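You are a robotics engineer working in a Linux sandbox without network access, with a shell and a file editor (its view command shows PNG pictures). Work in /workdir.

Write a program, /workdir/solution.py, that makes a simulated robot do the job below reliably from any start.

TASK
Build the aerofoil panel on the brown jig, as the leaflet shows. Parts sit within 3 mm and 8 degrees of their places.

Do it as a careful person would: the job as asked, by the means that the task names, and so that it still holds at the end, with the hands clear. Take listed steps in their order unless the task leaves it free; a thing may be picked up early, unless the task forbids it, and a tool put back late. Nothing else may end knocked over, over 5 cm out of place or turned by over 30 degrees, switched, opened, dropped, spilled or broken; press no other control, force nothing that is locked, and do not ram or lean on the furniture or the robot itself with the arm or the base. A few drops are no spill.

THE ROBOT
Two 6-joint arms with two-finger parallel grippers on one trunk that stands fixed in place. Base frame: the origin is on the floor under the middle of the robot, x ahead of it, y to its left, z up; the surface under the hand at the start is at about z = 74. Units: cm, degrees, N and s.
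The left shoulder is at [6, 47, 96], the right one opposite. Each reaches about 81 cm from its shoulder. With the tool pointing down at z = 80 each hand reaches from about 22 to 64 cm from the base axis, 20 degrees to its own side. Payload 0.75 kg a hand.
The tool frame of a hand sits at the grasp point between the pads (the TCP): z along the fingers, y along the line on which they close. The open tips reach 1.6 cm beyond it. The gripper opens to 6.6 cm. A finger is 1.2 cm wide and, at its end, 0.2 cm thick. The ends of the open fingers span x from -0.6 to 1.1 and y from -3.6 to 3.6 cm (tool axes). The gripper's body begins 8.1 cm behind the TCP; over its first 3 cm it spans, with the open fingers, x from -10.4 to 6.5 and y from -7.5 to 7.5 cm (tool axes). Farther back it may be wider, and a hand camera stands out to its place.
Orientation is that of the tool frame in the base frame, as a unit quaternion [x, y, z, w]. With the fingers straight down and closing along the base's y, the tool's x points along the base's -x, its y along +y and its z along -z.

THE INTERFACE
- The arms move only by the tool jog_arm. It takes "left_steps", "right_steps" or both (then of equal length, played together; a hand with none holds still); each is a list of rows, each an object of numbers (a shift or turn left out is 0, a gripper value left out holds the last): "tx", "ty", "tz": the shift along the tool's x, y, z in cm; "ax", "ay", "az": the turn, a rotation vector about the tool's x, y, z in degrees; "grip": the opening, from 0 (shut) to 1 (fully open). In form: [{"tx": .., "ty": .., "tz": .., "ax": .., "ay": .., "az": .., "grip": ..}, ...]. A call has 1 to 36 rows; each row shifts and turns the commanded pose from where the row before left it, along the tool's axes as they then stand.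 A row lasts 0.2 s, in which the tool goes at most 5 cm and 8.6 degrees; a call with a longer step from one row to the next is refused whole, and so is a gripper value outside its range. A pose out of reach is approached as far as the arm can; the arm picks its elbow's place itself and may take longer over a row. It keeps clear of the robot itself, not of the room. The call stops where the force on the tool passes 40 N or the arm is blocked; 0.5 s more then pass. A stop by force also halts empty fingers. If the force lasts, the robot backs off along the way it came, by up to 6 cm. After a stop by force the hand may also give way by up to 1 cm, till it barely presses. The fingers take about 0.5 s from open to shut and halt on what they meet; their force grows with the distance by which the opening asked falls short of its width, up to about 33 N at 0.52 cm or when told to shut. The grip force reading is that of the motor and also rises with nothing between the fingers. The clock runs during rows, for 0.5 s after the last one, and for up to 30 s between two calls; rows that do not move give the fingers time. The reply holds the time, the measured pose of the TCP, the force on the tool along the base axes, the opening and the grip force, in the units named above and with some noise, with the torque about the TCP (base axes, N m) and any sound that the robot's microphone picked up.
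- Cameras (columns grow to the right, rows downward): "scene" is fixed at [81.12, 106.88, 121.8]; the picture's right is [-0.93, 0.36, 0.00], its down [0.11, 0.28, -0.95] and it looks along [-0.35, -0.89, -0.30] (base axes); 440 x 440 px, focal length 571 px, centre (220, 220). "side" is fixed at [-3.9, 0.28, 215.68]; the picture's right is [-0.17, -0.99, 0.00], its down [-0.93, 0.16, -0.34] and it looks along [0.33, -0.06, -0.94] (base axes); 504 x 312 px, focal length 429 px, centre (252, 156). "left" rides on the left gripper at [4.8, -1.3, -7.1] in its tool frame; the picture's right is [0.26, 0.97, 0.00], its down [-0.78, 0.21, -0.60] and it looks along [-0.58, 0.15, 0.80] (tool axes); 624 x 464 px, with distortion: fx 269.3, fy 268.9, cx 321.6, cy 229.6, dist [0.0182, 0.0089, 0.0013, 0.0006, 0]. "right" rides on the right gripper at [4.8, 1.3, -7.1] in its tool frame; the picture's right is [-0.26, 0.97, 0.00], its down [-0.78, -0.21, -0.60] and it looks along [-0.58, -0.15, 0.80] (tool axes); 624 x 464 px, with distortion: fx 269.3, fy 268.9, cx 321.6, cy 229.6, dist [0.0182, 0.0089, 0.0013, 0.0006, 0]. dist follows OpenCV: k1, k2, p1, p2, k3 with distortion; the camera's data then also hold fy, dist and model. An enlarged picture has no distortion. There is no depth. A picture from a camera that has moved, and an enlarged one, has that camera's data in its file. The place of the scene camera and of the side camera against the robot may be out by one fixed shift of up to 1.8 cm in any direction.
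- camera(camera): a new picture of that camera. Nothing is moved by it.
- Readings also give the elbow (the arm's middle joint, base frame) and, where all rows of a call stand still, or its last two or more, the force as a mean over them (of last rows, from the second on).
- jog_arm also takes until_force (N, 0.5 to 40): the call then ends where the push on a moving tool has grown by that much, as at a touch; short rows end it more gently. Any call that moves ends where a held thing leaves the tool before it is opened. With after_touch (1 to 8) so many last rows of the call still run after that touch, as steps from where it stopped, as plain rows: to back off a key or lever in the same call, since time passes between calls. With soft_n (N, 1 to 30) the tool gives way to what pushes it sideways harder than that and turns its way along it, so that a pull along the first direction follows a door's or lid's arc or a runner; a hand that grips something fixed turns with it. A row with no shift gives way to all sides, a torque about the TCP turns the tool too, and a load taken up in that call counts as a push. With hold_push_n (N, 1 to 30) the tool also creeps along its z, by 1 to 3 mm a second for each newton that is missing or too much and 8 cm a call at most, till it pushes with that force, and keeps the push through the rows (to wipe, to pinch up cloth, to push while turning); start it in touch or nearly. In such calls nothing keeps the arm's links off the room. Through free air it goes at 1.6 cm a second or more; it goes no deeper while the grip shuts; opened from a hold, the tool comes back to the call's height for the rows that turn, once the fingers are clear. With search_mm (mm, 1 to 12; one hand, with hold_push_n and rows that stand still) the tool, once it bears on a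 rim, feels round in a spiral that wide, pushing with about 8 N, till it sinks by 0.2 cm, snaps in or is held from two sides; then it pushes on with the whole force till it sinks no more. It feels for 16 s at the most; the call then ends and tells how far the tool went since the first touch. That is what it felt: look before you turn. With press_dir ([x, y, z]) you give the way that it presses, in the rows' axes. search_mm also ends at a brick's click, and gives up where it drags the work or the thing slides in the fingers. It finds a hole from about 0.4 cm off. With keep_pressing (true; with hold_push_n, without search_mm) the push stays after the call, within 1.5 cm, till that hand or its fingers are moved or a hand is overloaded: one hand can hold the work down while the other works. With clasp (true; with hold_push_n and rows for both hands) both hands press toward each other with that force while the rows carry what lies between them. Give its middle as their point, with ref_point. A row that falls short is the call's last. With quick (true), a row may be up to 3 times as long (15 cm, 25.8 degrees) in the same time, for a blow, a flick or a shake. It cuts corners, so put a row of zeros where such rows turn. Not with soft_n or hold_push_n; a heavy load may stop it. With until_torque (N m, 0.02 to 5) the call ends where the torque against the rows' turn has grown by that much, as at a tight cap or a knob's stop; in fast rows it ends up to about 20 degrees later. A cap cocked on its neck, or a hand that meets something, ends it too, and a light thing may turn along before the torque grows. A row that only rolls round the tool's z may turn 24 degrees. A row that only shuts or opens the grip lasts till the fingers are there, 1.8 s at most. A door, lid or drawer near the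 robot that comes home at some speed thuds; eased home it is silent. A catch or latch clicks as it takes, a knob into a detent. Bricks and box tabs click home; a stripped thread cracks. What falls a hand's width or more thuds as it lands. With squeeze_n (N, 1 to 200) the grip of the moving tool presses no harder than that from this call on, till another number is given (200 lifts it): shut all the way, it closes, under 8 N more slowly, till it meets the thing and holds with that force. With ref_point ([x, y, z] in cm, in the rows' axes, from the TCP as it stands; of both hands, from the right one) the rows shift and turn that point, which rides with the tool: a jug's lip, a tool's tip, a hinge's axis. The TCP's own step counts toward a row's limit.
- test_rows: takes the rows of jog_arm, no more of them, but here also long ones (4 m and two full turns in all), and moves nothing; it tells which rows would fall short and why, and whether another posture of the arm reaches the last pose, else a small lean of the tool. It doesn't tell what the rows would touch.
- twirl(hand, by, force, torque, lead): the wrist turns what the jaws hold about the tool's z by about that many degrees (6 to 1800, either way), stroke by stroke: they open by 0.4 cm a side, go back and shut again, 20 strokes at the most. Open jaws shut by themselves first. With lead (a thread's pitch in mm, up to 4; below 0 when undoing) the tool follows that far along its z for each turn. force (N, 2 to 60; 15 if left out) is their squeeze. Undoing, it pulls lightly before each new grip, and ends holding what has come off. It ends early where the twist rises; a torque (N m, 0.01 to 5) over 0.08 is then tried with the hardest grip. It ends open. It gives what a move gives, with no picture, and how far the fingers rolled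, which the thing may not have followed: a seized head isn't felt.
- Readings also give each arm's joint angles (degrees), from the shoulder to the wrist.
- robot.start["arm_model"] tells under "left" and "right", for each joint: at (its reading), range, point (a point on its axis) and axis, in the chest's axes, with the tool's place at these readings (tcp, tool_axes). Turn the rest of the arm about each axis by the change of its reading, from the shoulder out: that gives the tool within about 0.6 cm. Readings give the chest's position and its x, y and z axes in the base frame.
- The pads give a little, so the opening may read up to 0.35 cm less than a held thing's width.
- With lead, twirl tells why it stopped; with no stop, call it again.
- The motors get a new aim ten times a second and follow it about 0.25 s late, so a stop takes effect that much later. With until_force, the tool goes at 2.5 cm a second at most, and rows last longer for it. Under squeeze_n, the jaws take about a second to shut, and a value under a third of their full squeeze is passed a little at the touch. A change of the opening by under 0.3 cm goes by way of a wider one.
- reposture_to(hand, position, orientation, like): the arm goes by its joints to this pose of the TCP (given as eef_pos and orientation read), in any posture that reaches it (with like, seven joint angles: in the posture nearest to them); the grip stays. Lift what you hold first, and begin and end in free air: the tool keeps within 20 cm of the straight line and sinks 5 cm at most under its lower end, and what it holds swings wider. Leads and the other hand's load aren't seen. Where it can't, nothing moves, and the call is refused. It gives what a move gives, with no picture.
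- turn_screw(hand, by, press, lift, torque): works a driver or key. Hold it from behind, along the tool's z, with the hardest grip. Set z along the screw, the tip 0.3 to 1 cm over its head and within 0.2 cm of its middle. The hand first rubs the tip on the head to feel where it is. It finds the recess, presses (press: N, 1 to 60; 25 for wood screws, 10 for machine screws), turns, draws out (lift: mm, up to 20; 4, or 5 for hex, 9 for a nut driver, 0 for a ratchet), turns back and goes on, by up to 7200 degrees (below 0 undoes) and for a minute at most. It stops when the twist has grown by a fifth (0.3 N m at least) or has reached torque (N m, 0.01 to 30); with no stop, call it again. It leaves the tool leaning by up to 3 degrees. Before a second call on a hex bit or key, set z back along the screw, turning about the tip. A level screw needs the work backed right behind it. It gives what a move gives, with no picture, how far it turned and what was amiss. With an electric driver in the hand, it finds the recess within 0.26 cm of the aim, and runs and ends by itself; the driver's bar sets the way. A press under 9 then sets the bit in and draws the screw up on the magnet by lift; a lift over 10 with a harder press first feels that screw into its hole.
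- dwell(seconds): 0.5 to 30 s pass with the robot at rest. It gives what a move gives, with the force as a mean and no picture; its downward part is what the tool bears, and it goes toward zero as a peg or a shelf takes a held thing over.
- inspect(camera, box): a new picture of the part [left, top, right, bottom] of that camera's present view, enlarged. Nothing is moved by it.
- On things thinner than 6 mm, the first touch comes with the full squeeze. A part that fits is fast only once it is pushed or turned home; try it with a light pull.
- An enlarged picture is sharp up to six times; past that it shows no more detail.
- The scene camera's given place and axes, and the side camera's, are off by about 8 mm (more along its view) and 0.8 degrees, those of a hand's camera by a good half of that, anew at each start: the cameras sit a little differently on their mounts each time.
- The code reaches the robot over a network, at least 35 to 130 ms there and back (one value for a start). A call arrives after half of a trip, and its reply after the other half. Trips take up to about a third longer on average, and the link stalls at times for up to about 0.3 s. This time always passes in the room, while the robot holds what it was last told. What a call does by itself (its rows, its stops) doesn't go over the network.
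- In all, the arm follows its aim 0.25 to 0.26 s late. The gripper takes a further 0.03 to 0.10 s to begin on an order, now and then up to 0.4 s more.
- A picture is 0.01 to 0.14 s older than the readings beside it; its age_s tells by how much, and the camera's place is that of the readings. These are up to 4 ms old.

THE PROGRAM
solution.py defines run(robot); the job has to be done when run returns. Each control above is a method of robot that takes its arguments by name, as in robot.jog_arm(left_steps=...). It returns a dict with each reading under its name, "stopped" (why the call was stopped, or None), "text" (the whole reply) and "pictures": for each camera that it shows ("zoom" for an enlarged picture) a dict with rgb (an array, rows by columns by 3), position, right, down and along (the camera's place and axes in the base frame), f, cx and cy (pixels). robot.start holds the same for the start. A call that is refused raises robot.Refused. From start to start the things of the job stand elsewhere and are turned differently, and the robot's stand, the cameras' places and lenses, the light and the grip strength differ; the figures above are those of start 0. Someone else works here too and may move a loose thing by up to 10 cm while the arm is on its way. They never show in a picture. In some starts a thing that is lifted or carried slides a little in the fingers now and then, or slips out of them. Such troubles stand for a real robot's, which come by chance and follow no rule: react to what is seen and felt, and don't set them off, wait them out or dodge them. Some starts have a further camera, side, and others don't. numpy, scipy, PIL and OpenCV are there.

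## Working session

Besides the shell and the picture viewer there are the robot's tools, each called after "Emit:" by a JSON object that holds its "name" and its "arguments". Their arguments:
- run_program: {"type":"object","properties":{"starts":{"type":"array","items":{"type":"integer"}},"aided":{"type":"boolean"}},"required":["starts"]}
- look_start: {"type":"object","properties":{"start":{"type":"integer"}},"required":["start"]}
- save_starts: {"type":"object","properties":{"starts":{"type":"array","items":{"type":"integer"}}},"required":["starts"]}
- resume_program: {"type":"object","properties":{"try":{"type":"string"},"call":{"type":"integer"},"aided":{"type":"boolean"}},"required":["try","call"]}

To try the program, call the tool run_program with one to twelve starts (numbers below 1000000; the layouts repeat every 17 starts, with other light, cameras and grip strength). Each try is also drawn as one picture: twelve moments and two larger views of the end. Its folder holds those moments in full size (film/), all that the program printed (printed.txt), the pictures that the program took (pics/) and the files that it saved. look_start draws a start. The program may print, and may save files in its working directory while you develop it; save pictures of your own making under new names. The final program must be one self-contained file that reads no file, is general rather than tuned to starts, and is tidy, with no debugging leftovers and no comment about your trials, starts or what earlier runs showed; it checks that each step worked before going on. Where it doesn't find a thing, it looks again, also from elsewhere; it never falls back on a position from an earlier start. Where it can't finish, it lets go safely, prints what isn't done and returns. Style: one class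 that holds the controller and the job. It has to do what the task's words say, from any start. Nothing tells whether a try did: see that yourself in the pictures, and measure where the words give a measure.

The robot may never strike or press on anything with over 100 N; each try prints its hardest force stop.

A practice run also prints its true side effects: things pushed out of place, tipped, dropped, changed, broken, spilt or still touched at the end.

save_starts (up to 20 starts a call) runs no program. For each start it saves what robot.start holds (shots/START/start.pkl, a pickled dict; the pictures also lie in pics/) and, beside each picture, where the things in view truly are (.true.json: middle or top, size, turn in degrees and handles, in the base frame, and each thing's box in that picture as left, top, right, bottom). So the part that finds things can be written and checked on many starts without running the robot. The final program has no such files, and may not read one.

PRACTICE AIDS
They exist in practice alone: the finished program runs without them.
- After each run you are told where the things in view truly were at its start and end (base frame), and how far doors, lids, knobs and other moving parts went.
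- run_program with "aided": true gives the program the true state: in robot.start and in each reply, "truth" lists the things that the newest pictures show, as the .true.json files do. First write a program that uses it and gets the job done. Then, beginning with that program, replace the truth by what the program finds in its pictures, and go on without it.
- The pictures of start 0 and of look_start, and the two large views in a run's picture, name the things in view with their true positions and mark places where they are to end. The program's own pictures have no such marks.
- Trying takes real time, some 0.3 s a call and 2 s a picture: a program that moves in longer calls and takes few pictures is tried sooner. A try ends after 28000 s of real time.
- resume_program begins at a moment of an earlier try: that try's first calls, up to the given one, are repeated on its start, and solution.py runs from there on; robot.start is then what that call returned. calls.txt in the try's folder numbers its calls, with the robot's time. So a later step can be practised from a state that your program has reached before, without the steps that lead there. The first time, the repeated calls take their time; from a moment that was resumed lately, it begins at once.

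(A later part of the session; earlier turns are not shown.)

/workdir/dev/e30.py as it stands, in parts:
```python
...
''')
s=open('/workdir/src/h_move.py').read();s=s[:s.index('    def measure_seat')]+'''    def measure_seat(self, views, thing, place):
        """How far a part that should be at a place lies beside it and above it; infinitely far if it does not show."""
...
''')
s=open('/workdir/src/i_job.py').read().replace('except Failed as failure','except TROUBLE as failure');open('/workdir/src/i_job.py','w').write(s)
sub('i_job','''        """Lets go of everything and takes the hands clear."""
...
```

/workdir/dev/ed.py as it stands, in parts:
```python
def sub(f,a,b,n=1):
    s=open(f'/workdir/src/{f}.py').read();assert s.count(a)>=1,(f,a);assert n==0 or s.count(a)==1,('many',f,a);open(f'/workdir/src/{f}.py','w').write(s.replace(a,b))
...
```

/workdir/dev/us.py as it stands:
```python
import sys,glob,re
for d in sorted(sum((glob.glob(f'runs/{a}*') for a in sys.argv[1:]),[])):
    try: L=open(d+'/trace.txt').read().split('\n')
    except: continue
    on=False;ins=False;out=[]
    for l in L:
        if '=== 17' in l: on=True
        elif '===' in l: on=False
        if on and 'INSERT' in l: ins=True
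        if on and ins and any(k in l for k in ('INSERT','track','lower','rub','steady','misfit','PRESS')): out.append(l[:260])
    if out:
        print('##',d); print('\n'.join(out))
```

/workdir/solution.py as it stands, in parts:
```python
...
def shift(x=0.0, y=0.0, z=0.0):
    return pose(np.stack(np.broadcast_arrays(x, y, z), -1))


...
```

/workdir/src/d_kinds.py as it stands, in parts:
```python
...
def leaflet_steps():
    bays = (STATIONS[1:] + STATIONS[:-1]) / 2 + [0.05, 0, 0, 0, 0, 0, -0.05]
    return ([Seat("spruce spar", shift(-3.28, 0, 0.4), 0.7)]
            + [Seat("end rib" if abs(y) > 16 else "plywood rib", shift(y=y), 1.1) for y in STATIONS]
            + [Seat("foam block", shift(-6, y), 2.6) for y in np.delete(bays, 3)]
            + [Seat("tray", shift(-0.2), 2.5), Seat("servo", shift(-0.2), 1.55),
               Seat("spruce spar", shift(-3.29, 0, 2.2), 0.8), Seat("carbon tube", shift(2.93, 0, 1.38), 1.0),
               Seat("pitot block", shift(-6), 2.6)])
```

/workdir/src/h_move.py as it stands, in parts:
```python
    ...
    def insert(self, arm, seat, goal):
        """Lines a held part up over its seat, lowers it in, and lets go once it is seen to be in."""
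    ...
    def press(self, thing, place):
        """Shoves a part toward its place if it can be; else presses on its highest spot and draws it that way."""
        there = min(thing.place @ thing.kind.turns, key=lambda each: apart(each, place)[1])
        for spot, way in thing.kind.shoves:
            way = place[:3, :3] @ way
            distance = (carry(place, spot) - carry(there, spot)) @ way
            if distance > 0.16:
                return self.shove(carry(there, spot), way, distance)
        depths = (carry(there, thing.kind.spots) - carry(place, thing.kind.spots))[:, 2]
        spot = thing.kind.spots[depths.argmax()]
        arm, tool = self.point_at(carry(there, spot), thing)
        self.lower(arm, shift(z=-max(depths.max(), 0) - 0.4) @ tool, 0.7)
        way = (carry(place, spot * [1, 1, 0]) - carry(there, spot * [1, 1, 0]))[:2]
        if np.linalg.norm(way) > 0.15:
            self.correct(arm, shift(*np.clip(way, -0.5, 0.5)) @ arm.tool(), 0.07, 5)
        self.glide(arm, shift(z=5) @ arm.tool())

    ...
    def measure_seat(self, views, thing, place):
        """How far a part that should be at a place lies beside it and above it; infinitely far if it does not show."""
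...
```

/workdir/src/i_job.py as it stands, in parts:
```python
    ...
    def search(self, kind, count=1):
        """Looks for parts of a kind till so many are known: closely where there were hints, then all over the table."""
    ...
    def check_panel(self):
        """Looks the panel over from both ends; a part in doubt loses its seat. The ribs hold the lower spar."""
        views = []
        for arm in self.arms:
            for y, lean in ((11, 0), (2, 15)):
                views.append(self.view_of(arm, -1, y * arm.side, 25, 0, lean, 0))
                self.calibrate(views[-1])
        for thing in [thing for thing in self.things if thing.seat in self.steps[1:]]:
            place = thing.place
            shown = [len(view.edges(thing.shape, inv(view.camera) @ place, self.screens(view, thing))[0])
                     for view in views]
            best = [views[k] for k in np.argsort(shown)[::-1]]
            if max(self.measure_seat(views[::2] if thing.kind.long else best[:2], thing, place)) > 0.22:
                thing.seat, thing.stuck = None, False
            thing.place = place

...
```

```bash
cd /workdir && python dev/us.py 043 | head -130; for r in 03 04; do for d in runs/${r}*; do [ -f $d/trace.txt ] && grep -q '=== 17' $d/trace.txt && echo -n "${d#runs/} "; done; done
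```

```text
## runs/043_start121
 865  INSERT right 
 869   track l ok [.93 .80] [.43 -.00 -.15][.4 -.9 -.1] @ [-2.75 -.55 6.58][-.1 -.5 180.0]
 869  INSERT right 
 873   track l ok [.92 .81] [.01 -.01 -.00][.3 -.2 -.0] @ [-3.16 .04 6.92][-.1 -.2 -179.9]
 876   track l ok [.92 .84] [.00 -.01 .01][.4 .0 .0] @ [-3.30 .02 4.96][-.8 -.3 180.0]
 877   steady 1 [-.05 .01 -.01] [-.1 .1 .1]
 879   track l ok [.93 .85] [.05 -.03 .14][.4 .2 -.1] @ [-3.22 .00 3.73][.0 -.5 -179.9]
 886   steady 7 [-.02 .04 -.18] [-.1 .2 -.2]
 890   lower [.08 -.10 .73 s-0.5] [.04 -.08 .72 s-0.1] [.23 -.02 .69 s0.3] [.23 .00 .66 s0.6]
 892   track l ok [.98 .89] [-.00 .01 -.10][.2 .1 .1] @ [-3.22 .00 2.94][.0 -.9 179.8]
 892   misfit [.12 .91]
 893   rub 0.3 [-.14 .14 -.69]
 898   lower [-.06 .11 .18 s0.2] [-.02 .02 .18 s0.2] [.05 .00 .20 s0.4] [.06 .05 .15 s0.6] [.05 .04 .17 s0.9]
 900   track l ok [.94 .90] [-.01 -.01 .03][.2 -.0 .1] @ [-3.23 .12 2.14][.0 -.3 180.0]
 900   misfit [.13 .00]
 906   misfit [.30 .02]
 906   track l ok [.99 .93] [.08 .13 -.10][.3 -1.6 .0] @ [-3.21 .13 2.10][.3 -1.6 .0]
 906   misfit [.16 -.02]
## runs/043_start122
 744  INSERT right 
 748   track l ok [.92 .77] [.60 .01 .01][-.8 .5 -.0] @ [-3.35 .77 7.16][.8 .1 -.8]
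 748  INSERT right 
 752   track l ok [.98 .80] [-.61 .00 -.14][-.9 -.0 -.1] @ [-3.57 -.25 7.04][.1 .2 -.2]
 752  INSERT right 
 756   track l ok [.95 .84] [.01 .00 .03][-.8 .1 -.1] @ [-3.49 .34 7.00][.3 .2 .3]
 759   track l ok [.97 .89] [.03 .01 -.04][-.8 .1 -.0] @ [-3.28 .02 4.39][-.1 .0 -.2]
 759   steady 0 [.01 .02 .49] [-.1 .0 -.2]
 761   track l ok [.97 .90] [.02 .00 .01][-.8 .0 -.0] @ [-3.29 -.01 4.31][-.2 .1 -.2]
 766   steady 5 [.05 -.00 -.32] [.2 -.2 .2]
 770   lower [.04 .03 1.18 s0.0] [-.06 .01 .87 s0.2] [-.05 .15 .59 s0.3] [.07 .20 .56 s0.7]
 772   track l ok [.98 .92] [.00 -.01 .05][-.3 -1.7 .1] @ [-3.23 .21 2.65][-1.6 .1 .1]
 772   misfit [.23 .92]
 773   rub 0.3 [-.10 -.26 -.47]
 776   lower [-.06 .16 .08 s0.3] [-.01 .13 .15 s0.5] [-.01 .13 .10 s0.6]
 778   track l ok [.97 .91] [.02 .01 -.05][-.3 -2.1 .3] @ [-3.27 .12 2.25][-.0 -.0 .0]
 778   misfit [.12 .05]
 784   misfit [.15 .06]
 784   track l ok [1.00 .91] [.00 .12 .00][.0 1.5 -.1] @ [-3.29 .12 2.20][.0 1.5 -.1]
 784   misfit [.12 .01]
## runs/043_start123
 741  INSERT right 
 745   track l ok [.85 .80] [-.12 .01 .05][-.1 -.6 .3] @ [-3.28 -.14 6.50][.1 -.3 -.2]
 748   track l ok [.89 .84] [-.13 .01 .02][.1 -.5 .3] @ [-3.24 .16 4.52][.3 -.2 -.0]
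 749   steady 1 [-.05 .04 .11] [.1 .0 .0]
 751   track l ok [.91 .87] [-.13 .01 .04][.0 -.6 .3] @ [-3.35 .04 3.99][.1 -.0 .0]
 756   steady 5 [-.01 .07 -.08] [.2 -.1 .0]
 761   lower [.08 .00 1.48 s0.0] [-.04 -.12 .95 s-0.1] [.18 -.04 .87 s0.3] [.17 -.01 .81 s0.6] [.08 .17 .68 s0.8]
 763   track l ok [.92 .83] [-.03 .01 -.03][.1 -2.9 -.2] @ [-3.18 .20 2.83][-1.8 -.2 .6]
 763   misfit [.36 1.18]
 764   rub 0.3 [-.02 .10 -.06]
 764   lower 
 766   track l ok [.88 .69] [-.05 -.00 .07][.1 -2.5 .2] @ [-3.21 .25 2.67][-1.2 -.1 .3]
 766   misfit [.30 .84]
 767   rub 0.5 [-.01 .07 -.14]
 767   lower 
 769   track l ok [.88 .79] [-.09 .00 -.07][.1 -2.1 -.0] @ [-3.20 .28 2.70][-1.2 .1 .4]
 769   misfit [.35 .87]
 772   track l ok [.90 .85] [-.17 .01 -.03][-.0 -2.2 .1] @ [-3.38 .21 3.96][-1.5 .2 -.0]
 773   steady 1 [.11 .08 .20] [-.1 -.2 .0]
 775   track l ok [.87 .82] [-.16 .01 -.04][-.0 -2.1 .1] @ [-3.16 .05 4.06][-.1 -.3 -.0]
 777   steady 2 [.02 -.05 -.07] [.1 -.0 .0]
 781   lower [-.07 -.05 1.13 s0.0] [-.07 -.02 .91 s0.2] [.22 -.01 .86 s0.6] [.21 .01 .85 s0.9]
 783   track l ok [.91 .84] [-.14 .03 .01][-.3 -2.2 .2] @ [-3.10 .06 2.89][.1 -.7 -.0]
 783   misfit [.21 .73]
 784   rub 0.3 [-.04 .21 -.03]
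 784   lower 
 786   track l ok [.89 .82] [-.13 .03 .02][-.3 -2.3 .3] @ [-3.11 .20 2.86][.1 -.5 -.0]
 786   misfit [.27 .67]
 787   rub 0.5 [.01 .00 -.03]
 787   lower 
 789   track l ok [.86 .80] [-.10 .01 -.10][.0 -2.5 .3] @ [-3.13 .28 2.92][.2 .0 -.0]
 789   misfit [.33 .77]
 792   track l ok [.85 .81] [-.16 .00 -.07][-.1 -2.5 .3] @ [-3.08 .35 4.29][.1 .1 .0]
 794   steady 2 [-.07 .04 -.07] [.1 -.0 -.1]
 796   track l ok [.88 .82] [-.16 .01 -.11][.0 -2.4 .3] @ [-3.39 .04 3.85][.2 .1 -.1]
 801   steady 5 [-.00 .01 .02] [-.0 .2 -.1]
 808   lower [.18 .13 1.46 s-0.0] [.04 -.09 1.05 s-0.0] [-.06 -.08 .50 s-0.1] [.03 .16 .24 s-0.1] [.03 .19 .17 s0.2] [.02 .19 .17 s0.4] [.01 .17 .16 s0.6]
 810   track l ok [.87 .79] [-.15 .01 -.14][.1 -2.6 .4] @ [-3.23 .18 2.27][.2 -.2 .0]
 810   misfit [.20 .13]
 816   misfit [.10 -.04]
 816   track l ok [.98 .92] [.05 .18 .06][.2 .5 .1] @ [-3.24 .18 2.26][.2 .5 .1]
 816   misfit [.20 .13]
 816   PRESS spruce spar
 823   steady 2 [-.06 .06 -.33] [.2 .1 .2]
 827   lower [-.12 -.11 .65 s-0.1] [.02 .02 .61 s0.3] [.10 -.09 .47 s0.6] [.17 -.15 .44 s0.9]
 839   misfit [.20 .13]
 839   track r ok [.97 .84] [.06 .12 -.00][.3 -1.1 .2] @ [-3.23 .12 2.20][.3 -1.1 .2]
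 839   misfit [.18 .08]
## runs/043_start124
 785  INSERT right 
 789   track l ok [.94 .79] [.07 .01 -.18][.0 .4 .2] @ [-3.14 -.15 7.14][-.4 1.3 179.2]
 792   track l ok [.94 .86] [.06 .00 -.17][-.0 .3 .2] @ [-3.30 .05 4.53][-.4 -.4 180.0]
 793   steady 1 [-.16 -.03 -.20] [-.2 .3 .0]
 795   track l ok [.95 .88] [.11 -.02 -.07][.2 .4 .2] @ [-3.35 -.01 3.63][-.1 -.2 -180.0]
 795   steady 0 [-.05 -.01 -.02] [-.1 .1 .0]
 799   lower [.04 .09 1.38 s0.1] [-.00 -.01 .97 s0.1] [.00 -.08 .79 s0.4] [.29 -.05 .77 s0.8]
 801   track l ok [.94 .83] [.08 .00 -.18][.2 .1 .2] @ [-3.12 -.11 2.90][.1 -.4 180.0]
 801   misfit [.21 .77]
 802   rub 0.3 [-.02 .07 -.03]
 802   lower 
 804   track l ok [.93 .83] [.06 .00 -.20][.2 .1 .2] @ [-3.12 -.02 2.90][.0 .5 -179.9]
 804   misfit [.18 .80]
 805   rub 0.5 [-.25 -.24 -.63]
 809   lower [-.07 .05 .15 s0.1] [-.00 .13 .12 s0.3] [.04 .17 .11 s0.4] [.03 .16 .14 s0.7]
 811   track l ok [.92 .85] [.04 .00 -.21][.2 .0 .1] @ [-3.24 .20 2.20][.1 .4 -179.9]
 811   misfit [.21 .06]
 817   misfit [.16 -.13]
 817   track l ok [.99 .87] [.06 .09 -.02][.0 -1.5 -.0] @ [-3.23 .09 2.18][.0 -1.5 -.0]
 817   misfit [.11 -.02]
## runs/043_start125
 722  INSERT right 
 726   track l ok [.93 .79] [.06 .01 -.34][.1 .4 .1] @ [-3.46 -.57 6.82][-.4 .6 179.6]
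 729   track l ok [.94 .82] [.08 .00 -.29][.2 .5 .0] @ [-3.24 .07 4.26][.4 .1 -179.8]
 729   steady 0 [.04 .07 .36] [.1 -.3 .2]
 731   track l ok [.96 .84] [.07 .00 -.31][.2 .4 .0] @ [-3.24 .11 4.29][.5 .3 -179.7]
 734   steady 3 [-.04 -.06 -.05] [-.1 .2 .0]
 738   lower [.14 .13 1.42 s0.2] [-.08 -.14 .91 s0.1] [.08 -.06 .85 s0.5] [.15 -.01 .81 s0.8]
 740   track l ok [.97 .83] [.08 .01 -.35][.3 .5 -.5] @ [-3.17 -.08 2.88][.7 -.2 -179.5]
 740   misfit [.27 .72]
 741   rub 0.3 [-.05 .28 -.08]
 741   lower 
 743   track l ok [.97 .86] [.03 -.01 -.29][.1 2.5 -.3] @ [-3.20 .23 2.71][.3 -2.5 -179.8]
 743   misfit [.28 .99]
 744   rub 0.5 [-.01 -.18 -.45]
 748   lower [.00 .10 .08 s0.4] [-.01 .09 .06 s0.6] [-.01 .08 .06 s0.5] [.01 .09 .05 s0.6]
 750   track l ok [.93 .81] [-.01 -.01 -.30][.1 2.5 -.1] @ [-3.29 .16 2.15][-.3 -.4 179.8]
 750   misfit [.18 .02]
 756   misfit [.34 .12]
 756   track l ok [.99 .88] [.05 .15 -.00][.0 -2.0 -.1] @ [-3.24 .15 2.20][.0 -2.0 -.1]
031_start100 031_start101 031_start102 031_start103 031_start105 031_start106 031_start107 031_start108 031_start11 031_start2 031_start6 037_start1001 037_start1006 037_start1024 037_start1028 037_start1033 037_start1039 037_start1043 037_start1047 037_start1048 037_start1050 037_start1054 038_start111 038_start113 038_start116 038_start117 038_start118 038_start119 038_start120 039_start116 040_start110 043_start121 043_start122 043_start123 043_start124 043_start125 043_start126 043_start127 043_start128 043_start129 043_start130 043_start131 043_start209 
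```

```bash
cd /workdir && cat > dev/cp.py <<'E'
import sys,glob,re
for d in sorted(sum((glob.glob(f'runs/{a}*') for a in sys.argv[1:]),[])):
    try: L=open(d+'/trace.txt').read().split('\n')
    except: continue
    on=False;out=[];rest=[]
    for i,l in enumerate(L):
        if '=== 20' in l: on=True; continue
        elif '===' in l and on: on=2
        if on is True and 'track' in l:
            m=re.search(r'@ \[(\S+) (\S+) (\S+)\]\[(\S+) (\S+) (\S+)\]',l); x,y,z,a,b,c=map(float,m.groups())
            if x<-5: out.append(f'{x+6:+.2f}/{z:.2f}/{b:.0f}')
        if on==2 and any(k in l for k in ('===','SHOVE','PRESS','track')): rest.append(l[:130])
    if out:
        print(d[5:], ' '.join(out)); 
        if rest: print('\n'.join(rest))
E
python dev/cp.py 037 038 043
```

```text
037_start1001 +0.01/-0.13/-1 +0.04/-0.11/-0 -0.03/-0.05/-0 +0.01/-0.01/-0 +0.01/-0.02/-0 +0.00/-0.03/-0 +0.04/-0.05/-0
 897  === 8 end rib 16.2
 899  track l ok [.87 .71] [.18 -.04 -.27][1.9 -.7 .0] @ [.18 16.16 -.27][1.9 -.7 .0]
037_start1006 +0.02/-0.05/-0 -0.04/-0.10/0 -0.02/0.03/0 -0.01/-0.05/0 -0.11/0.02/-0 +0.03/-0.04/0 -0.06/0.01/-1
037_start1024 +0.01/-0.05/0 -0.01/-0.02/0 +0.00/0.01/-0 -0.02/0.01/-0 -0.09/-0.09/-0 +0.06/0.17/1 +0.19/-0.00/-1
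 813  === 11 foam block -4.6
 816  track r ok [.91 .80] [-1.59 .01 .37][-.1 7.3 .0] @ [-7.59 -4.59 .37][-.1 7.3 .0]
 816  PRESS foam block
 816  SHOVE [1.00 .00 .00] [1.46]
 832  track r ok [.99 .96] [-.17 -.03 .05][-.5 -.4 -.3] @ [-6.17 -4.63 .05][-.5 -.4 -.3]
037_start1028 +0.08/-0.05/-0 -0.08/-0.02/-0 +0.01/0.02/-1 +0.22/-0.03/-1 +0.01/-0.01/-0 +0.02/0.03/-1 +0.03/0.01/-1
 843  === 8 end rib 16.2
 845  track l ok [.83 .65] [.04 -.05 -.11][-.5 .3 -.2] @ [.04 16.15 -.11][-.5 .3 -.2]
 845  === 19 pitot block 0.0
 848  track r ok [.87 .82] [.13 .08 .03][.3 -1.3 .2] @ [-5.87 .08 .03][.3 -1.3 .2]
037_start1033 -0.01/0.05/-0 +0.02/-0.02/-0 +0.00/-0.07/0 -0.02/-0.05/-1 +0.00/-0.03/0 +0.05/-0.06/-1 +0.14/0.09/-0
 867  === 5 plywood rib 2.3
 870  track r ok [.75 .57] [.02 .04 .06][1.2 .3 -.2] @ [.02 2.34 .06][1.2 .3 -.2]
037_start1039 +0.10/-0.08/-0 -0.08/-0.07/-1 +0.08/-0.02/-1 +0.04/-0.07/-0 -0.05/-0.00/-0 +0.06/0.01/-0 +0.15/0.02/-0
 848  === 8 end rib 16.2
 850  track l ok [.84 .75] [-.03 -.02 .04][-.5 .1 -.1] @ [-.03 16.18 .04][-.5 .1 -.1]
037_start1043 +0.03/-0.01/0 -0.20/0.03/-0 -0.09/-0.02/-1 -0.02/0.07/0 -0.10/-0.01/-0 +0.00/0.04/0 +0.17/0.03/-1
 802  === 1 end rib -16.2
 805  track r ok [.85 .70] [.15 .33 -.21][7.2 -.6 -1.6] @ [.15 -15.87 -.21][7.2 -.6 -1.6]
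 805  PRESS end rib
 821  track r ok [.81 .71] [.10 .00 -.37][1.1 -1.4 -.1] @ [.10 -16.20 -.37][1.1 -1.4 -.1]
 821  === 5 plywood rib 2.3
 823  track r ok [.80 .65] [.09 .08 .00][.7 -.3 .1] @ [.09 2.38 .00][.7 -.3 .1]
 823  === 9 foam block -13.8
 825  track r ok [1.00 .92] [-.19 .03 .07][.2 -.6 -.4] @ [-6.19 -13.77 .07][.2 -.6 -.4]
 825  PRESS foam block
 825  SHOVE [1.00 -.01 .00] [.20]
 841  track r ok [1.00 .98] [.07 -.01 .11][.1 -.2 .1] @ [-5.93 -13.81 .11][.1 -.2 .1]
037_start1047 -0.24/0.07/-1 +0.00/-0.02/-0 -0.03/0.04/-0 -0.02/0.01/-1 -0.02/-0.03/-1 -0.03/0.04/-0 +0.25/-0.09/-3
 875  === 1 end rib -16.2
 878  track r ok [.93 .80] [.11 .00 -.11][.2 -.1 .1] @ [.11 -16.20 -.11][.2 -.1 .1]
 878  === 12 foam block 4.6
 880  track r ok [.98 .93] [-.21 .07 -.03][.1 -.5 .1] @ [-6.21 4.67 -.03][.1 -.5 .1]
 880  PRESS foam block
 880  SHOVE [1.00 -.00 .00] [.22]
 897  track r ok [1.00 .93] [.11 .03 .05][-.0 -.1 .0] @ [-5.89 4.63 .05][-.0 -.1 .0]
037_start1048 -0.19/0.03/1 +0.00/0.00/0 +0.03/0.00/-0 +0.01/-0.02/-0 -0.11/0.02/-0 -0.01/0.03/-0 +0.04/-0.05/-0
 803  === 1 end rib -16.2
 806  track r ok [.84 .79] [.06 -.02 -.10][.3 -.2 -.0] @ [.06 -16.22 -.10][.3 -.2 -.0]
037_start1050 +0.00/0.00/0 +0.04/-0.04/-1 -0.03/-0.02/0 -0.06/0.03/-0 +0.17/-0.02/-0 -0.04/-0.00/-0 +0.04/-0.01/-0
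 855  === 1 end rib -16.2
 858  track r ok [.81 .68] [.05 -.01 -.10][.5 -.5 .0] @ [.05 -16.21 -.10][.5 -.5 .0]
 858  === 9 foam block -13.8
 860  track r ok [1.00 .99] [-.00 -.01 .05][-.0 -.1 -.1] @ [-6.00 -13.81 .05][-.0 -.1 -.1]
037_start1054 +0.03/0.01/-1 -0.06/0.03/0 +0.06/-0.05/-1 +0.00/-0.03/-0 +0.16/0.01/-0 +0.00/0.02/0 +0.01/0.01/-1
 827  === 1 end rib -16.2
 830  track r ok [.73 .64] [.07 .04 -.09][1.0 .5 -.1] @ [.07 -16.16 -.09][1.0 .5 -.1]
 830  === 5 plywood rib 2.3
 832  track r ok [.69 .66] [.10 -.02 -.06][-.7 -.1 .2] @ [.10 2.28 -.06][-.7 -.1 .2]
038_start111 +0.02/-0.01/-0 -0.84/2.82/-174 +0.08/-0.01/1 +0.05/-0.03/-1 +0.03/-0.04/-1 -0.05/0.02/-0 -0.02/0.05/-0
 901  === 12 foam block 4.6
 904  track r ok [1.00 .91] [-1.53 .07 .28][-.3 7.1 .1] @ [-7.53 4.67 .28][-.3 7.1 .1]
 904  PRESS foam block
 904  SHOVE [1.00 .02 .00] [1.41]
 919  track r ok [1.00 .99] [-.03 .04 .01][.0 -.1 -.3] @ [-6.03 4.64 .01][.0 -.1 -.3]
038_start113 -0.01/-0.05/-1 +0.00/0.00/0 -0.13/0.09/-0 +0.15/0.07/-1 +0.06/-0.06/-0 +0.00/0.11/-0 -0.11/-0.07/-1
 977  === 1 end rib -16.2
 980  track r ok [.82 .74] [.12 .03 -.27][1.1 -1.0 -.1] @ [.12 -16.17 -.27][1.1 -1.0 -.1]
 980  === 2 plywood rib -11.5
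 982  track r ok [.74 .65] [.01 -.01 .07][.7 .1 -.0] @ [.01 -11.51 .07][.7 .1 -.0]
 982  === 3 plywood rib -6.9
 984  track r ok [.69 .64] [.04 -.05 -.03][1.0 .1 -.0] @ [.04 -6.95 -.03][1.0 .1 -.0]
 984  === 9 foam block -13.8
 986  track r ok [1.00 .96] [-.00 .05 .08][-.3 .3 .1] @ [-6.00 -13.75 .08][-.3 .3 .1]
038_start117 +0.04/-0.06/0 +0.03/-0.04/-0 +0.00/-0.01/0 -0.02/-0.02/0 +0.01/-0.03/0 +0.10/-0.02/0 +0.04/-0.09/0
038_start118 -0.01/-0.01/-0 +0.06/-0.01/-1 +0.17/-0.07/-0 -0.03/-0.07/-0 +0.04/-0.03/0 +0.05/-0.01/-0 -0.12/-0.06/-0
 926  === 4 plywood rib -2.3
 929  track r ok [.91 .76] [.08 -.06 -.22][.3 -1.2 .3] @ [.08 -2.36 -.22][.3 -1.2 .3]
038_start119 +0.07/-0.02/-0 +0.05/-0.01/-1 -0.03/-0.02/-0 +0.13/0.01/-0 +0.00/0.00/0 +0.02/0.07/-0 +0.04/-0.00/-0
 864  === 1 end rib -16.2
 867  track r ok [.89 .75] [.01 .04 -.01][2.1 .2 -.4] @ [.01 -16.16 -.01][2.1 .2 -.4]
 867  === 2 plywood rib -11.5
 869  track r ok [.92 .73] [.10 .08 -.24][2.9 -.6 -.5] @ [.10 -11.42 -.24][2.9 -.6 -.5]
 869  === 11 foam block -4.6
 871  track r ok [.98 .89] [-.03 -.04 .03][-.6 -.1 -.1] @ [-6.03 -4.64 .03][-.6 -.1 -.1]
038_start120 -0.14/-0.02/-1 -0.02/-0.04/-1 +0.09/0.07/-0 +0.00/-0.03/-1 -0.02/0.03/-0 -0.02/-0.08/-0 +0.02/-0.06/-1
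 910  === 5 plywood rib 2.3
 913  track r ok [.89 .65] [.18 .11 -.16][.6 -.3 -.3] @ [.18 2.41 -.16][.6 -.3 -.3]
 913  PRESS plywood rib
 926  track r ok [.93 .79] [.07 -.13 -.27][-2.3 -.8 .5] @ [.07 2.17 -.27][-2.3 -.8 .5]
043_start121 +0.00/-0.03/1 -0.04/0.13/-0 -0.02/0.11/-0 +0.00/0.04/-0 -0.05/0.03/-0 -0.04/0.08/0 +0.00/0.00/0
043_start122 -0.08/-0.03/-1 +0.02/0.05/0 -0.02/0.07/-0 +0.00/-0.03/-1 +0.01/0.04/-0 +0.01/0.02/-0 +0.03/-0.05/-1
 868  === 1 end rib -16.2
 871  track r ok [.89 .67] [.30 -.03 -.27][-.9 -.4 .4] @ [.30 -16.23 -.27][-.9 -.4 .4]
 873  track r ok [.84 .69] [.02 .01 -.03][-1.2 -.2 .7] @ [.02 -16.19 -.03][-1.2 -.2 .7]
 873  === 5 plywood rib 2.3
 875  track r ok [.90 .75] [.11 .14 -.15][2.5 -.0 -.5] @ [.11 2.44 -.15][2.5 -.0 -.5]
043_start123 -0.08/0.08/0 -0.12/0.08/-0 -0.05/-0.01/0 -0.12/-0.04/-1 +0.16/0.00/-0 -0.62/0.10/3 -0.04/0.00/0
 929  === 11 foam block -4.6
 932  track r ok [1.00 .87] [-.69 -.02 .28][-.8 3.1 -.5] @ [-6.69 -4.62 .28][-.8 3.1 -.5]
 932  PRESS foam block
 932  SHOVE [1.00 .00 .00] [.64]
 951  track r ok [1.00 .90] [.03 .00 .15][-.1 .4 -.4] @ [-5.97 -4.60 .15][-.1 .4 -.4]
043_start124 +0.00/-0.00/-1 -0.02/-0.00/0 -0.08/0.03/-0 +0.15/0.05/-1 -0.02/0.02/-0 -0.01/0.04/-1 -0.02/0.05/-0
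043_start126 +0.01/-0.01/-0 -0.06/-0.04/-1 -0.03/0.18/0 -0.03/-0.04/0 -0.01/-0.08/-0 +0.17/0.00/-0 -0.01/-0.09/0
 865  === 12 foam block 4.6
 868  track r ok [1.00 .91] [-1.52 .07 .30][-.1 7.3 -.1] @ [-7.52 4.67 .30][-.1 7.3 -.1]
 868  PRESS foam block
 868  SHOVE [1.00 .00 .00] [1.39]
 886  track r ok [1.00 .98] [.02 .06 .03][-.3 .1 -.2] @ [-5.98 4.66 .03][-.3 .1 -.2]
043_start128 +0.00/0.01/-1 -0.04/-0.03/-1 +0.08/-0.02/-1 +0.03/0.08/-0 +0.06/-0.06/0 +0.09/0.00/0 +0.05/-0.01/0
043_start129 +0.03/-0.03/0 -0.18/0.04/0 +0.03/-0.01/-0 -0.01/-0.01/-1 +0.04/0.19/-2 -0.03/0.03/-0 -0.18/0.08/-0
 856  === 19 pitot block 0.0
 859  track r ok [.79 .68] [.06 .05 .12][-1.0 -.9 -.5] @ [-5.94 .05 .12][-1.0 -.9 -.5]
043_start130 -0.21/0.04/0 +0.00/-0.03/-0 -0.05/-0.06/-1 -0.12/-0.03/-1 -0.15/0.02/-0 -0.05/-0.04/-1 -0.16/0.02/-1
 906  === 9 foam block -13.8
 909  track r ok [1.00 .94] [-.12 .07 -.04][.1 -.6 -.1] @ [-6.12 -13.73 -.04][.1 -.6 -.1]
043_start131 -0.14/-0.07/-0 -0.05/-0.01/-0 +0.18/0.04/-1 +0.04/-0.01/-1 +0.04/0.00/-0 -0.01/0.01/0 -0.06/-0.06/0
043_start209 +0.05/-0.01/-1 -0.03/-0.05/0 +0.01/0.01/-0 -0.04/-0.08/-0 +0.05/-0.02/-0 +0.03/0.01/-0 +0.22/-0.03/-1
 934  === 14 foam block 13.8
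 936  track l ok [.98 .82] [-.08 -.00 .23][.5 -.7 -.1] @ [-6.08 13.80 .23][.5 -.7 -.1]
 936  PRESS foam block
 949  track l ok [.97 .84] [.07 -.08 .13][.2 -8.9 .1] @ [-5.93 13.72 .13][.2 -8.9 .1]
 949  PRESS foam block
 963  track l ok [1.00 .95] [.09 -.08 .07][.1 .2 .1] @ [-5.91 13.72 .07][.1 .2 .1]
 963  === 19 pitot block 0.0
 966  track r ok [.96 .90] [.12 .11 .08][.9 -.7 .5] @ [-5.88 .11 .08][.9 -.7 .5]
```

```bash
cd /workdir && cat > dev/us2.py <<'E'
import sys,glob,re
import numpy as np
R=[]
for d in sorted(sum((glob.glob(f'runs/{a}*') for a in sys.argv[1:]),[])):
    try: L=open(d+'/trace.txt').read().split('\n')
    except: continue
    on=False;prev=''
    for i,l in enumerate(L):
        if '=== 17' in l: on=True
        elif '===' in l: on=False
        if on and ' lower ' in l and 'steady' in prev and any('INSERT' in x for x in L[max(0,i-9):i]) or (on and ' lower ' in l and 'steady' in prev and 'track' in L[i-2] and 'PRESS' not in L[i-3]):
            rows=np.array([[float(v.replace('s','')) for v in r.split()] for r in re.findall(r'\[([^\]]*)\]',l)])
            st=[float(v) for v in re.findall(r'\[([^\]]*)\]',prev)[0].split()]
            if len(rows)==0 or 'track' not in L[i+1]: prev=l; continue
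            tr=re.search(r'@ \[(\S+) (\S+) (\S+)\]\[(\S+) (\S+) (\S+)\]',L[i+1]); x,y,z,a,b,c=map(float,tr.groups())
            k=next((k for k in range(len(rows)) if rows[k,2]<0.92),len(rows)-1)
            R.append((rows[k,0],z))
            print(d[5:],f'steady x {st[0]:+.2f}',' '.join(f'{r[0]:+.2f}@{r[2]:.2f}' for r in rows),'=>',f'{x+3.29:+.2f} z{z-2.2:+.2f} yaw {(c+90)%180-90:.1f} roll {b:.1f}', 'IN' if z<2.45 else '')
        prev=l
E
python dev/us2.py 031 037 038 043
```

```text
031_start100 steady x -0.03 -0.02@1.06 +0.19@0.92 -0.06@0.38 +0.06@0.18 +0.07@0.17 +0.08@0.18 => +0.06 z+0.00 yaw 0.1 roll 0.4 IN
031_start101 steady x +0.01 +0.01@1.33 +0.02@0.99 +0.08@0.63 -0.02@0.19 -0.00@0.09 +0.09@0.09 +0.10@0.08 +0.11@0.08 => +0.02 z+0.07 yaw -0.2 roll 0.6 IN
031_start102 steady x -0.02 +0.01@1.17 -0.05@0.93 +0.14@0.90 +0.21@0.88 => +0.16 z+0.73 yaw 0.0 roll 0.0 
031_start103 steady x +0.00 +0.09@1.16 +0.05@0.72 +0.06@0.39 +0.11@0.18 +0.10@0.18 +0.05@0.20 => +0.05 z+0.01 yaw -0.1 roll 0.1 IN
031_start105 steady x +0.00 +0.04@1.15 +0.23@0.92 +0.24@0.91 +0.21@0.89 => +0.23 z+0.75 yaw -0.3 roll -0.6 
031_start106 steady x +0.04 -0.06@1.15 -0.05@0.95 +0.21@0.92 +0.21@0.91 => +0.18 z+0.72 yaw 0.2 roll 0.7 
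031_start106 steady x +0.04 +0.05@1.06 -0.02@0.66 +0.09@0.55 +0.03@0.21 +0.02@0.11 +0.06@0.11 +0.07@0.12 => +0.03 z-0.01 yaw 0.1 roll 0.2 IN
031_start107 steady x +0.02 +0.07@1.20 -0.00@0.80 +0.04@0.43 +0.02@0.12 +0.04@0.14 +0.04@0.13 => +0.06 z+0.05 yaw 0.0 roll -0.1 IN
031_start108 steady x +0.01 +0.17@1.26 -0.09@0.92 +0.07@0.74 +0.03@0.54 +0.05@0.52 => +0.07 z+0.45 yaw 0.4 roll -2.0 
031_start11 steady x +0.02 +0.11@1.33 +0.00@0.95 -0.06@0.46 -0.00@0.20 +0.06@0.19 +0.08@0.19 => +0.10 z-0.20 yaw -0.1 roll 0.8 IN
031_start2 steady x +0.00 -0.10@1.10 +0.17@0.94 -0.01@0.72 +0.08@0.55 +0.10@0.53 => +0.06 z+0.38 yaw 0.1 roll -0.2 
031_start6 steady x +0.02 -0.05@1.08 -0.04@0.72 +0.05@0.44 +0.05@0.09 +0.05@0.08 +0.06@0.08 +0.06@0.09 => +0.07 z+0.01 yaw 0.0 roll -0.1 IN
037_start1001 steady x +0.03 -0.06@1.28 +0.24@1.23 -0.03@0.60 -0.01@0.26 -0.01@0.16 -0.03@0.17 => -0.04 z+0.04 yaw 0.1 roll 0.4 IN
037_start1006 steady x -0.03 +0.03@1.23 +0.04@0.85 +0.14@0.79 => +0.17 z+0.66 yaw -0.3 roll -0.4 
037_start1024 steady x -0.03 +0.15@1.21 -0.09@0.94 +0.13@0.90 => +0.16 z+0.70 yaw 0.3 roll -0.4 
037_start1028 steady x +0.01 +0.08@1.36 -0.08@0.89 +0.06@0.85 +0.20@0.85 => +0.17 z+0.73 yaw 0.0 roll -0.1 
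037_start1033 steady x -0.02 -0.09@1.11 +0.16@0.82 -0.02@0.24 -0.02@0.05 => -0.05 z+0.05 yaw -0.1 roll 0.4 IN
037_start1043 steady x +0.02 +0.14@1.19 +0.16@0.85 -0.07@0.41 -0.02@0.15 -0.00@0.11 +0.02@0.08 +0.01@0.12 => +0.04 z+0.07 yaw 0.2 roll 0.2 IN
037_start1047 steady x +0.04 -0.05@1.09 -0.13@0.87 +0.05@0.84 +0.19@0.84 => +0.19 z+0.65 yaw 0.0 roll 0.4 
037_start1047 steady x -0.02 +0.14@1.31 -0.00@0.90 +0.04@0.72 +0.04@0.27 +0.00@0.07 +0.04@0.07 +0.07@0.07 +0.06@0.06 => +0.05 z-0.07 yaw 0.0 roll -0.2 IN
037_start1048 steady x +0.00 +0.15@1.18 +0.01@0.81 +0.09@0.68 +0.05@0.49 +0.05@0.49 => +0.07 z+0.42 yaw 0.2 roll -2.2 
037_start1050 steady x +0.04 -0.01@1.06 +0.11@0.86 -0.02@0.57 -0.00@0.15 +0.07@0.14 +0.07@0.14 +0.04@0.15 +0.04@0.12 => +0.03 z+0.06 yaw -0.1 roll 0.0 IN
037_start1054 steady x -0.04 -0.08@1.10 +0.08@0.93 +0.03@0.67 => +0.01 z+0.51 yaw 0.0 roll -0.6 
038_start111 steady x +0.04 +0.02@1.13 +0.00@0.90 +0.15@0.84 => +0.18 z+0.64 yaw -0.2 roll -0.5 
038_start113 steady x +0.00 -0.09@1.01 +0.08@0.68 +0.05@0.40 -0.02@0.12 -0.01@0.11 +0.01@0.12 -0.00@0.11 => +0.03 z-0.13 yaw 0.3 roll -0.1 IN
038_start117 steady x +0.02 +0.04@1.12 -0.04@0.90 +0.17@0.86 => +0.18 z+0.74 yaw 0.1 roll -0.4 
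038_start118 steady x +0.01 -0.08@1.18 +0.05@0.87 -0.01@0.41 +0.07@0.16 +0.04@0.11 +0.05@0.11 +0.05@0.11 => +0.04 z+0.05 yaw -0.1 roll 0.3 IN
038_start119 steady x -0.00 +0.16@1.20 -0.04@0.95 +0.07@0.57 -0.01@0.10 +0.05@0.08 +0.06@0.09 +0.04@0.10 => +0.01 z+0.01 yaw -0.1 roll -0.1 IN
043_start121 steady x -0.02 +0.08@0.73 +0.04@0.72 +0.23@0.69 +0.23@0.66 => +0.07 z+0.74 yaw -0.2 roll -0.9 
043_start122 steady x +0.05 +0.04@1.18 -0.06@0.87 -0.05@0.59 +0.07@0.56 => +0.06 z+0.45 yaw 0.1 roll 0.1 
043_start123 steady x -0.01 +0.08@1.48 -0.04@0.95 +0.18@0.87 +0.17@0.81 +0.08@0.68 => +0.11 z+0.63 yaw 0.6 roll -0.2 
043_start123 steady x +0.02 -0.07@1.13 -0.07@0.91 +0.22@0.86 +0.21@0.85 => +0.19 z+0.69 yaw 0.0 roll -0.7 
043_start123 steady x -0.00 +0.18@1.46 +0.04@1.05 -0.06@0.50 +0.03@0.24 +0.03@0.17 +0.02@0.17 +0.01@0.16 => +0.06 z+0.07 yaw 0.0 roll -0.2 IN
043_start124 steady x -0.05 +0.04@1.38 -0.00@0.97 +0.00@0.79 +0.29@0.77 => +0.17 z+0.70 yaw 0.0 roll -0.4 
043_start125 steady x -0.04 +0.14@1.42 -0.08@0.91 +0.08@0.85 +0.15@0.81 => +0.12 z+0.68 yaw 0.5 roll -0.2 
043_start126 steady x -0.00 -0.02@1.33 +0.01@1.06 +0.04@0.74 +0.23@0.68 +0.24@0.67 => +0.15 z+0.66 yaw 0.0 roll -0.6 
043_start128 steady x -0.05 +0.05@1.26 +0.14@0.84 +0.03@0.42 +0.06@0.15 +0.06@0.13 +0.06@0.13 +0.05@0.12 => +0.07 z-0.03 yaw 0.2 roll -0.3 IN
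043_start129 steady x -0.03 +0.05@1.17 +0.10@0.91 +0.02@0.51 +0.03@0.16 +0.11@0.07 +0.10@0.07 +0.11@0.08 => +0.04 z-0.04 yaw 0.1 roll -0.2 IN
043_start130 steady x +0.05 +0.24@1.57 +0.02@1.05 -0.02@0.90 +0.22@0.85 +0.23@0.84 => +0.18 z+0.72 yaw 0.0 roll -0.5 
043_start130 steady x +0.03 +0.06@1.18 +0.08@0.71 +0.09@0.43 +0.05@0.18 +0.04@0.21 +0.05@0.22 => +0.03 z-0.01 yaw 0.0 roll -0.1 IN
043_start131 steady x -0.05 +0.15@1.32 -0.04@0.86 +0.01@0.44 +0.03@0.18 +0.04@0.18 +0.04@0.18 => +0.05 z+0.01 yaw -0.1 roll 0.3 IN
043_start209 steady x -0.01 +0.14@1.32 -0.04@0.87 -0.04@0.85 => -0.08 z+0.75 yaw 0.0 roll 0.1 
```

```bash
cd /workdir && cat > dev/fs.py <<'E'
import sys,glob,re
import numpy as np
A=[];B=[]
for d in sorted(sum((glob.glob(f'runs/{a}*') for a in sys.argv[1:]),[])):
    try: L=open(d+'/trace.txt').read().split('\n')
    except: continue
    step=None;last={};chk={};seen20=False;rub=0
    for i,l in enumerate(L):
        m=re.search(r'=== (\d+)',l)
        if m:
            step=int(m.group(1)); seen20|=step==20
        if step==17 and 'rub' in l: rub+=1
        if 'track' in l and step is not None:
            m=re.search(r'@ \[(\S+) (\S+) (\S+)\]\[(\S+) (\S+) (\S+)\]',l); x,y,z,a,b,c=map(float,m.groups())
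            if 9<=step<=14 and not seen20: last[round(y/4.6)]=(x+6,y-4.6*round(y/4.6),z) if abs(x+6)<.5 and z<.5 else last.get(round(y/4.6))
            if step==20 and x<-5 and round(y/4.6)!=0: chk[round(y/4.6)]=x+6
    ks=[k for k in sorted(chk) if last.get(k)]
    if ks:
        print(d[5:].ljust(14),rub,' '.join(f'{k:+d}:{last[k][0]:+.2f}>{chk[k]:+.2f}' for k in ks))
        A+=[last[k] for k in ks]; B+=[(rub,chk[k]-last[k][0]) for k in ks]
A=np.array(A);B=np.array(B);print(A.mean(0),A.std(0),np.percentile(A[:,0],[1,5,25,50,75,95,99]))
for r in (0,1):
    b=B[(B[:,0]>0)==r,1];print(r,len(b),np.percentile(b,[1,5,25,50,75,95,99]).round(2))
E
python dev/fs.py 031 037 038 043
```

```text
031_start100   0 -3:+0.07>-0.03 -2:+0.07>+0.01 -1:-0.08>-0.10 +1:-0.09>-0.09 +2:-0.01>+0.03 +3:+0.10>+0.02
031_start101   0 -3:-0.13>-0.09 -2:-0.15>-0.08 -1:+0.06>+0.03 +1:-0.15>-0.12 +2:-0.11>-0.11 +3:-0.06>-0.01
031_start102   2 -3:+0.08>+0.00 -2:-0.04>-0.01 -1:+0.07>-0.02 +1:+0.07>-0.01 +2:-0.11>-0.10 +3:+0.07>-0.05
031_start103   0 -3:-0.17>-0.09 -2:+0.01>+0.03 -1:+0.06>+0.07 +1:+0.04>+0.07 +2:+0.09>+0.07 +3:-0.13>-0.09
031_start105   1 -3:+0.07>+0.02 -2:+0.01>+0.03 -1:-0.03>+0.01 +1:+0.01>+0.00 +2:+0.09>-0.01 +3:-0.13>-0.10
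031_start106   2 -3:+0.04>-0.02 -2:-0.18>-0.13 -1:+0.06>+0.02 +1:-0.03>-0.19 +2:+0.03>+0.06 +3:+0.00>+0.05
031_start107   0 -3:-0.02>+0.00 -2:+0.00>+0.03 -1:-0.03>+0.01 +1:-0.05>-0.04 +2:-0.02>+0.03 +3:-0.17>-0.11
031_start108   2 -3:-0.12>-0.09 -2:+0.00>-0.67 -1:+0.06>-0.03 +1:+0.05>-0.01 +2:+0.03>+0.05 +3:+0.01>+0.01
031_start11    0 -3:+0.00>+0.03 -2:+0.06>+0.06 -1:+0.04>+0.06 +1:-0.12>-0.06 +2:+0.08>+0.01 +3:+0.09>+0.02
031_start2     1 -3:+0.07>-0.01 -2:+0.10>+0.03 -1:+0.04>+0.04 +1:-0.14>-0.09 +2:-0.10>-0.04 +3:+0.00>+0.09
031_start6     0 -3:-0.16>-0.13 -2:+0.05>+0.05 -1:+0.01>+0.00 +1:-0.01>+0.04 +2:-0.04>-0.02 +3:+0.09>+0.08
037_start1001  0 -3:-0.02>+0.01 -2:+0.01>+0.01 -1:-0.02>+0.00 +1:-0.06>-0.03 +2:-0.03>+0.04 +3:-0.07>+0.01
037_start1006  1 -3:-0.02>-0.02 -2:-0.16>-0.11 -1:-0.05>-0.06 +1:+0.07>-0.01 +2:+0.03>+0.02 +3:-0.12>-0.04
037_start1024  2 -3:+0.03>+0.00 -2:+0.03>-0.02 -1:+0.05>+0.06 +1:-0.03>-0.01 +2:+0.06>+0.01 +3:-0.18>-0.09
037_start1028  2 -3:+0.06>+0.02 -2:+0.04>+0.03 -1:+0.03>+0.01 +1:+0.01>+0.01 +2:+0.03>-0.08 +3:+0.02>+0.08
037_start1033  0 -3:+0.05>+0.02 -2:-0.04>-0.02 -1:+0.11>+0.05 +1:-0.02>-0.01 +2:+0.06>+0.00 +3:+0.06>+0.00
037_start1039  0 -3:+0.08>+0.08 -2:-0.03>-0.05 -1:+0.07>+0.06 +1:+0.05>+0.10 +2:-0.17>-0.08 +3:+0.08>+0.04
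037_start1043  0 -3:-0.16>-0.20 -2:-0.15>-0.09 -1:+0.06>-0.02 +1:+0.10>+0.00 +2:-0.17>-0.10 +3:+0.08>+0.03
037_start1047  2 -3:+0.03>-0.03 -2:+0.16>-0.02 -1:+0.03>-0.03 +1:+0.01>-0.24 +2:-0.05>-0.02 +3:+0.07>+0.00
037_start1048  2 -3:+0.08>-0.19 -2:+0.05>+0.01 -1:-0.01>-0.01 +1:-0.02>+0.03 +2:-0.09>-0.11 +3:+0.01>+0.00
037_start1050  0 -3:+0.09>+0.00 -2:+0.01>+0.04 -1:-0.17>-0.06 +1:+0.01>+0.04 +2:-0.08>-0.04 +3:-0.07>-0.03
037_start1054  1 -3:+0.04>+0.03 -2:-0.01>-0.06 -1:+0.06>+0.00 +1:+0.02>+0.01 +2:+0.04>+0.06 +3:+0.03>+0.00
038_start111   2 -3:+0.02>+0.02 -2:+0.06>+0.05 -1:+0.01>+0.03 +1:+0.00>-0.84 +2:-0.02>-0.02 +3:-0.03>-0.05
038_start113   0 -3:+0.07>+0.00 -2:-0.05>-0.01 -1:-0.14>-0.13 +1:+0.04>+0.00 +2:-0.15>-0.11 +3:+0.08>+0.06
038_start117   1 -3:+0.05>+0.00 -2:+0.06>-0.02 -1:+0.04>+0.01 +1:-0.01>+0.03 +2:+0.06>+0.04 +3:-0.04>+0.04
038_start118   0 -3:-0.02>-0.01 -2:+0.06>+0.05 -1:+0.07>+0.06 +1:+0.02>+0.04 +2:-0.17>-0.12 +3:-0.06>-0.03
038_start119   0 -3:+0.06>+0.05 -2:+0.05>+0.04 -1:-0.01>+0.00 +1:+0.01>+0.02 +2:+0.09>+0.07 +3:-0.07>-0.03
038_start120   1 -3:-0.13>-0.14 -2:+0.10>-0.02 -1:+0.02>+0.00 +1:+0.05>-0.02 +2:+0.03>+0.02 +3:+0.03>-0.02
043_start121   1 -3:-0.18>+0.00 -2:-0.04>-0.05 -1:-0.02>+0.00 +1:+0.06>-0.04 +2:+0.03>-0.02 +3:+0.06>-0.04
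043_start122   1 -3:-0.16>-0.08 -2:+0.05>+0.00 -1:+0.00>+0.03 +1:+0.05>+0.01 +2:+0.02>-0.02 +3:+0.05>+0.01
043_start123   4 -3:-0.15>-0.05 -2:+0.06>-0.12 -1:+0.03>-0.62 +1:+0.00>-0.12 +2:-0.04>-0.08 +3:+0.07>-0.04
043_start124   2 -3:-0.06>-0.08 -2:-0.01>-0.02 -1:+0.06>-0.02 +1:+0.07>-0.01 +2:+0.10>+0.00 +3:+0.08>-0.02
043_start126   2 -3:+0.09>+0.01 -2:-0.16>-0.06 -1:-0.14>-0.03 +1:+0.08>-0.03 +2:+0.01>-0.01 +3:+0.05>-0.01
043_start128   0 -3:+0.00>+0.00 -2:-0.16>-0.04 -1:+0.07>+0.08 +1:+0.05>+0.05 +2:-0.03>+0.03 +3:+0.07>+0.06
043_start129   0 -3:-0.15>-0.18 -2:+0.03>-0.01 -1:-0.18>-0.18 +1:+0.00>-0.03 +2:+0.04>+0.03 +3:+0.01>+0.03
043_start130   2 -3:+0.04>-0.21 -2:-0.17>-0.15 -1:-0.17>-0.16 +1:-0.05>-0.05 +2:+0.01>-0.05 +3:+0.08>-0.12
043_start131   0 -3:-0.05>-0.05 -2:+0.02>+0.04 -1:+0.06>+0.04 +1:+0.00>-0.01 +2:-0.04>-0.06 +3:-0.13>-0.14
043_start209   1 -3:+0.08>+0.01 -2:+0.01>+0.03 -1:-0.05>-0.03 +1:-0.13>-0.04 +2:+0.08>+0.05 +3:+0.07>+0.05
[-0.0045614   0.02614035  0.04640351] [0.07924136 0.04773848 0.03741956] [-0.18   -0.1665 -0.0425  0.01    0.06    0.09    0.1   ]
0 102 [-0.1  -0.07 -0.02  0.01  0.04  0.07  0.11]
1 126 [-0.66 -0.2  -0.07 -0.02  0.02  0.09  0.11]
```

```bash
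cd /workdir && cp solution.py tmp/solution_046.py && cp -r src tmp/src_046 && python - <<'E'
import sys; sys.path.insert(0,'dev')
from ed import sub
sub('src/d_kinds.py','shift(-3.29, 0, 2.2)','shift(-3.21, 0, 2.2)')
sub('src/i_job.py','''            if max(self.measure_seat(views[::2] if thing.kind.long else best[:2], thing, place)) > 0.22:
''','''            beside, over = self.measure_seat(views[::2] if thing.kind.long else best[:2], thing, place)
            if beside > (0.16 if thing.kind.shoves else 0.22) or over > 0.22:
''')
sub('src/h_move.py','if distance > 0.16:','if distance > 0.13:')
E
./dv.sh None && diff tmp/src_046 src -r | grep -v '^Only'
```

```text
diff -r tmp/src_046/x2.py src/x2.py
3c3
< ONLY = [0]
---
> ONLY = None
Traceback (most recent call last):
  File "<stdin>", line 3, in <module>
  File "/workdir/dev/ed.py", line 2, in sub
    s=open(f'/workdir/src/{f}.py').read();assert s.count(a)>=1,(f,a);assert n==0 or s.count(a)==1,('many',f,a);open(f'/workdir/src/{f}.py','w').write(s.replace(a,b))
      ~~~~^^^^^^^^^^^^^^^^^^^^^^^^
FileNotFoundError: [Errno 2] No such file or directory: '/workdir/src/src/d_kinds.py.py'
```

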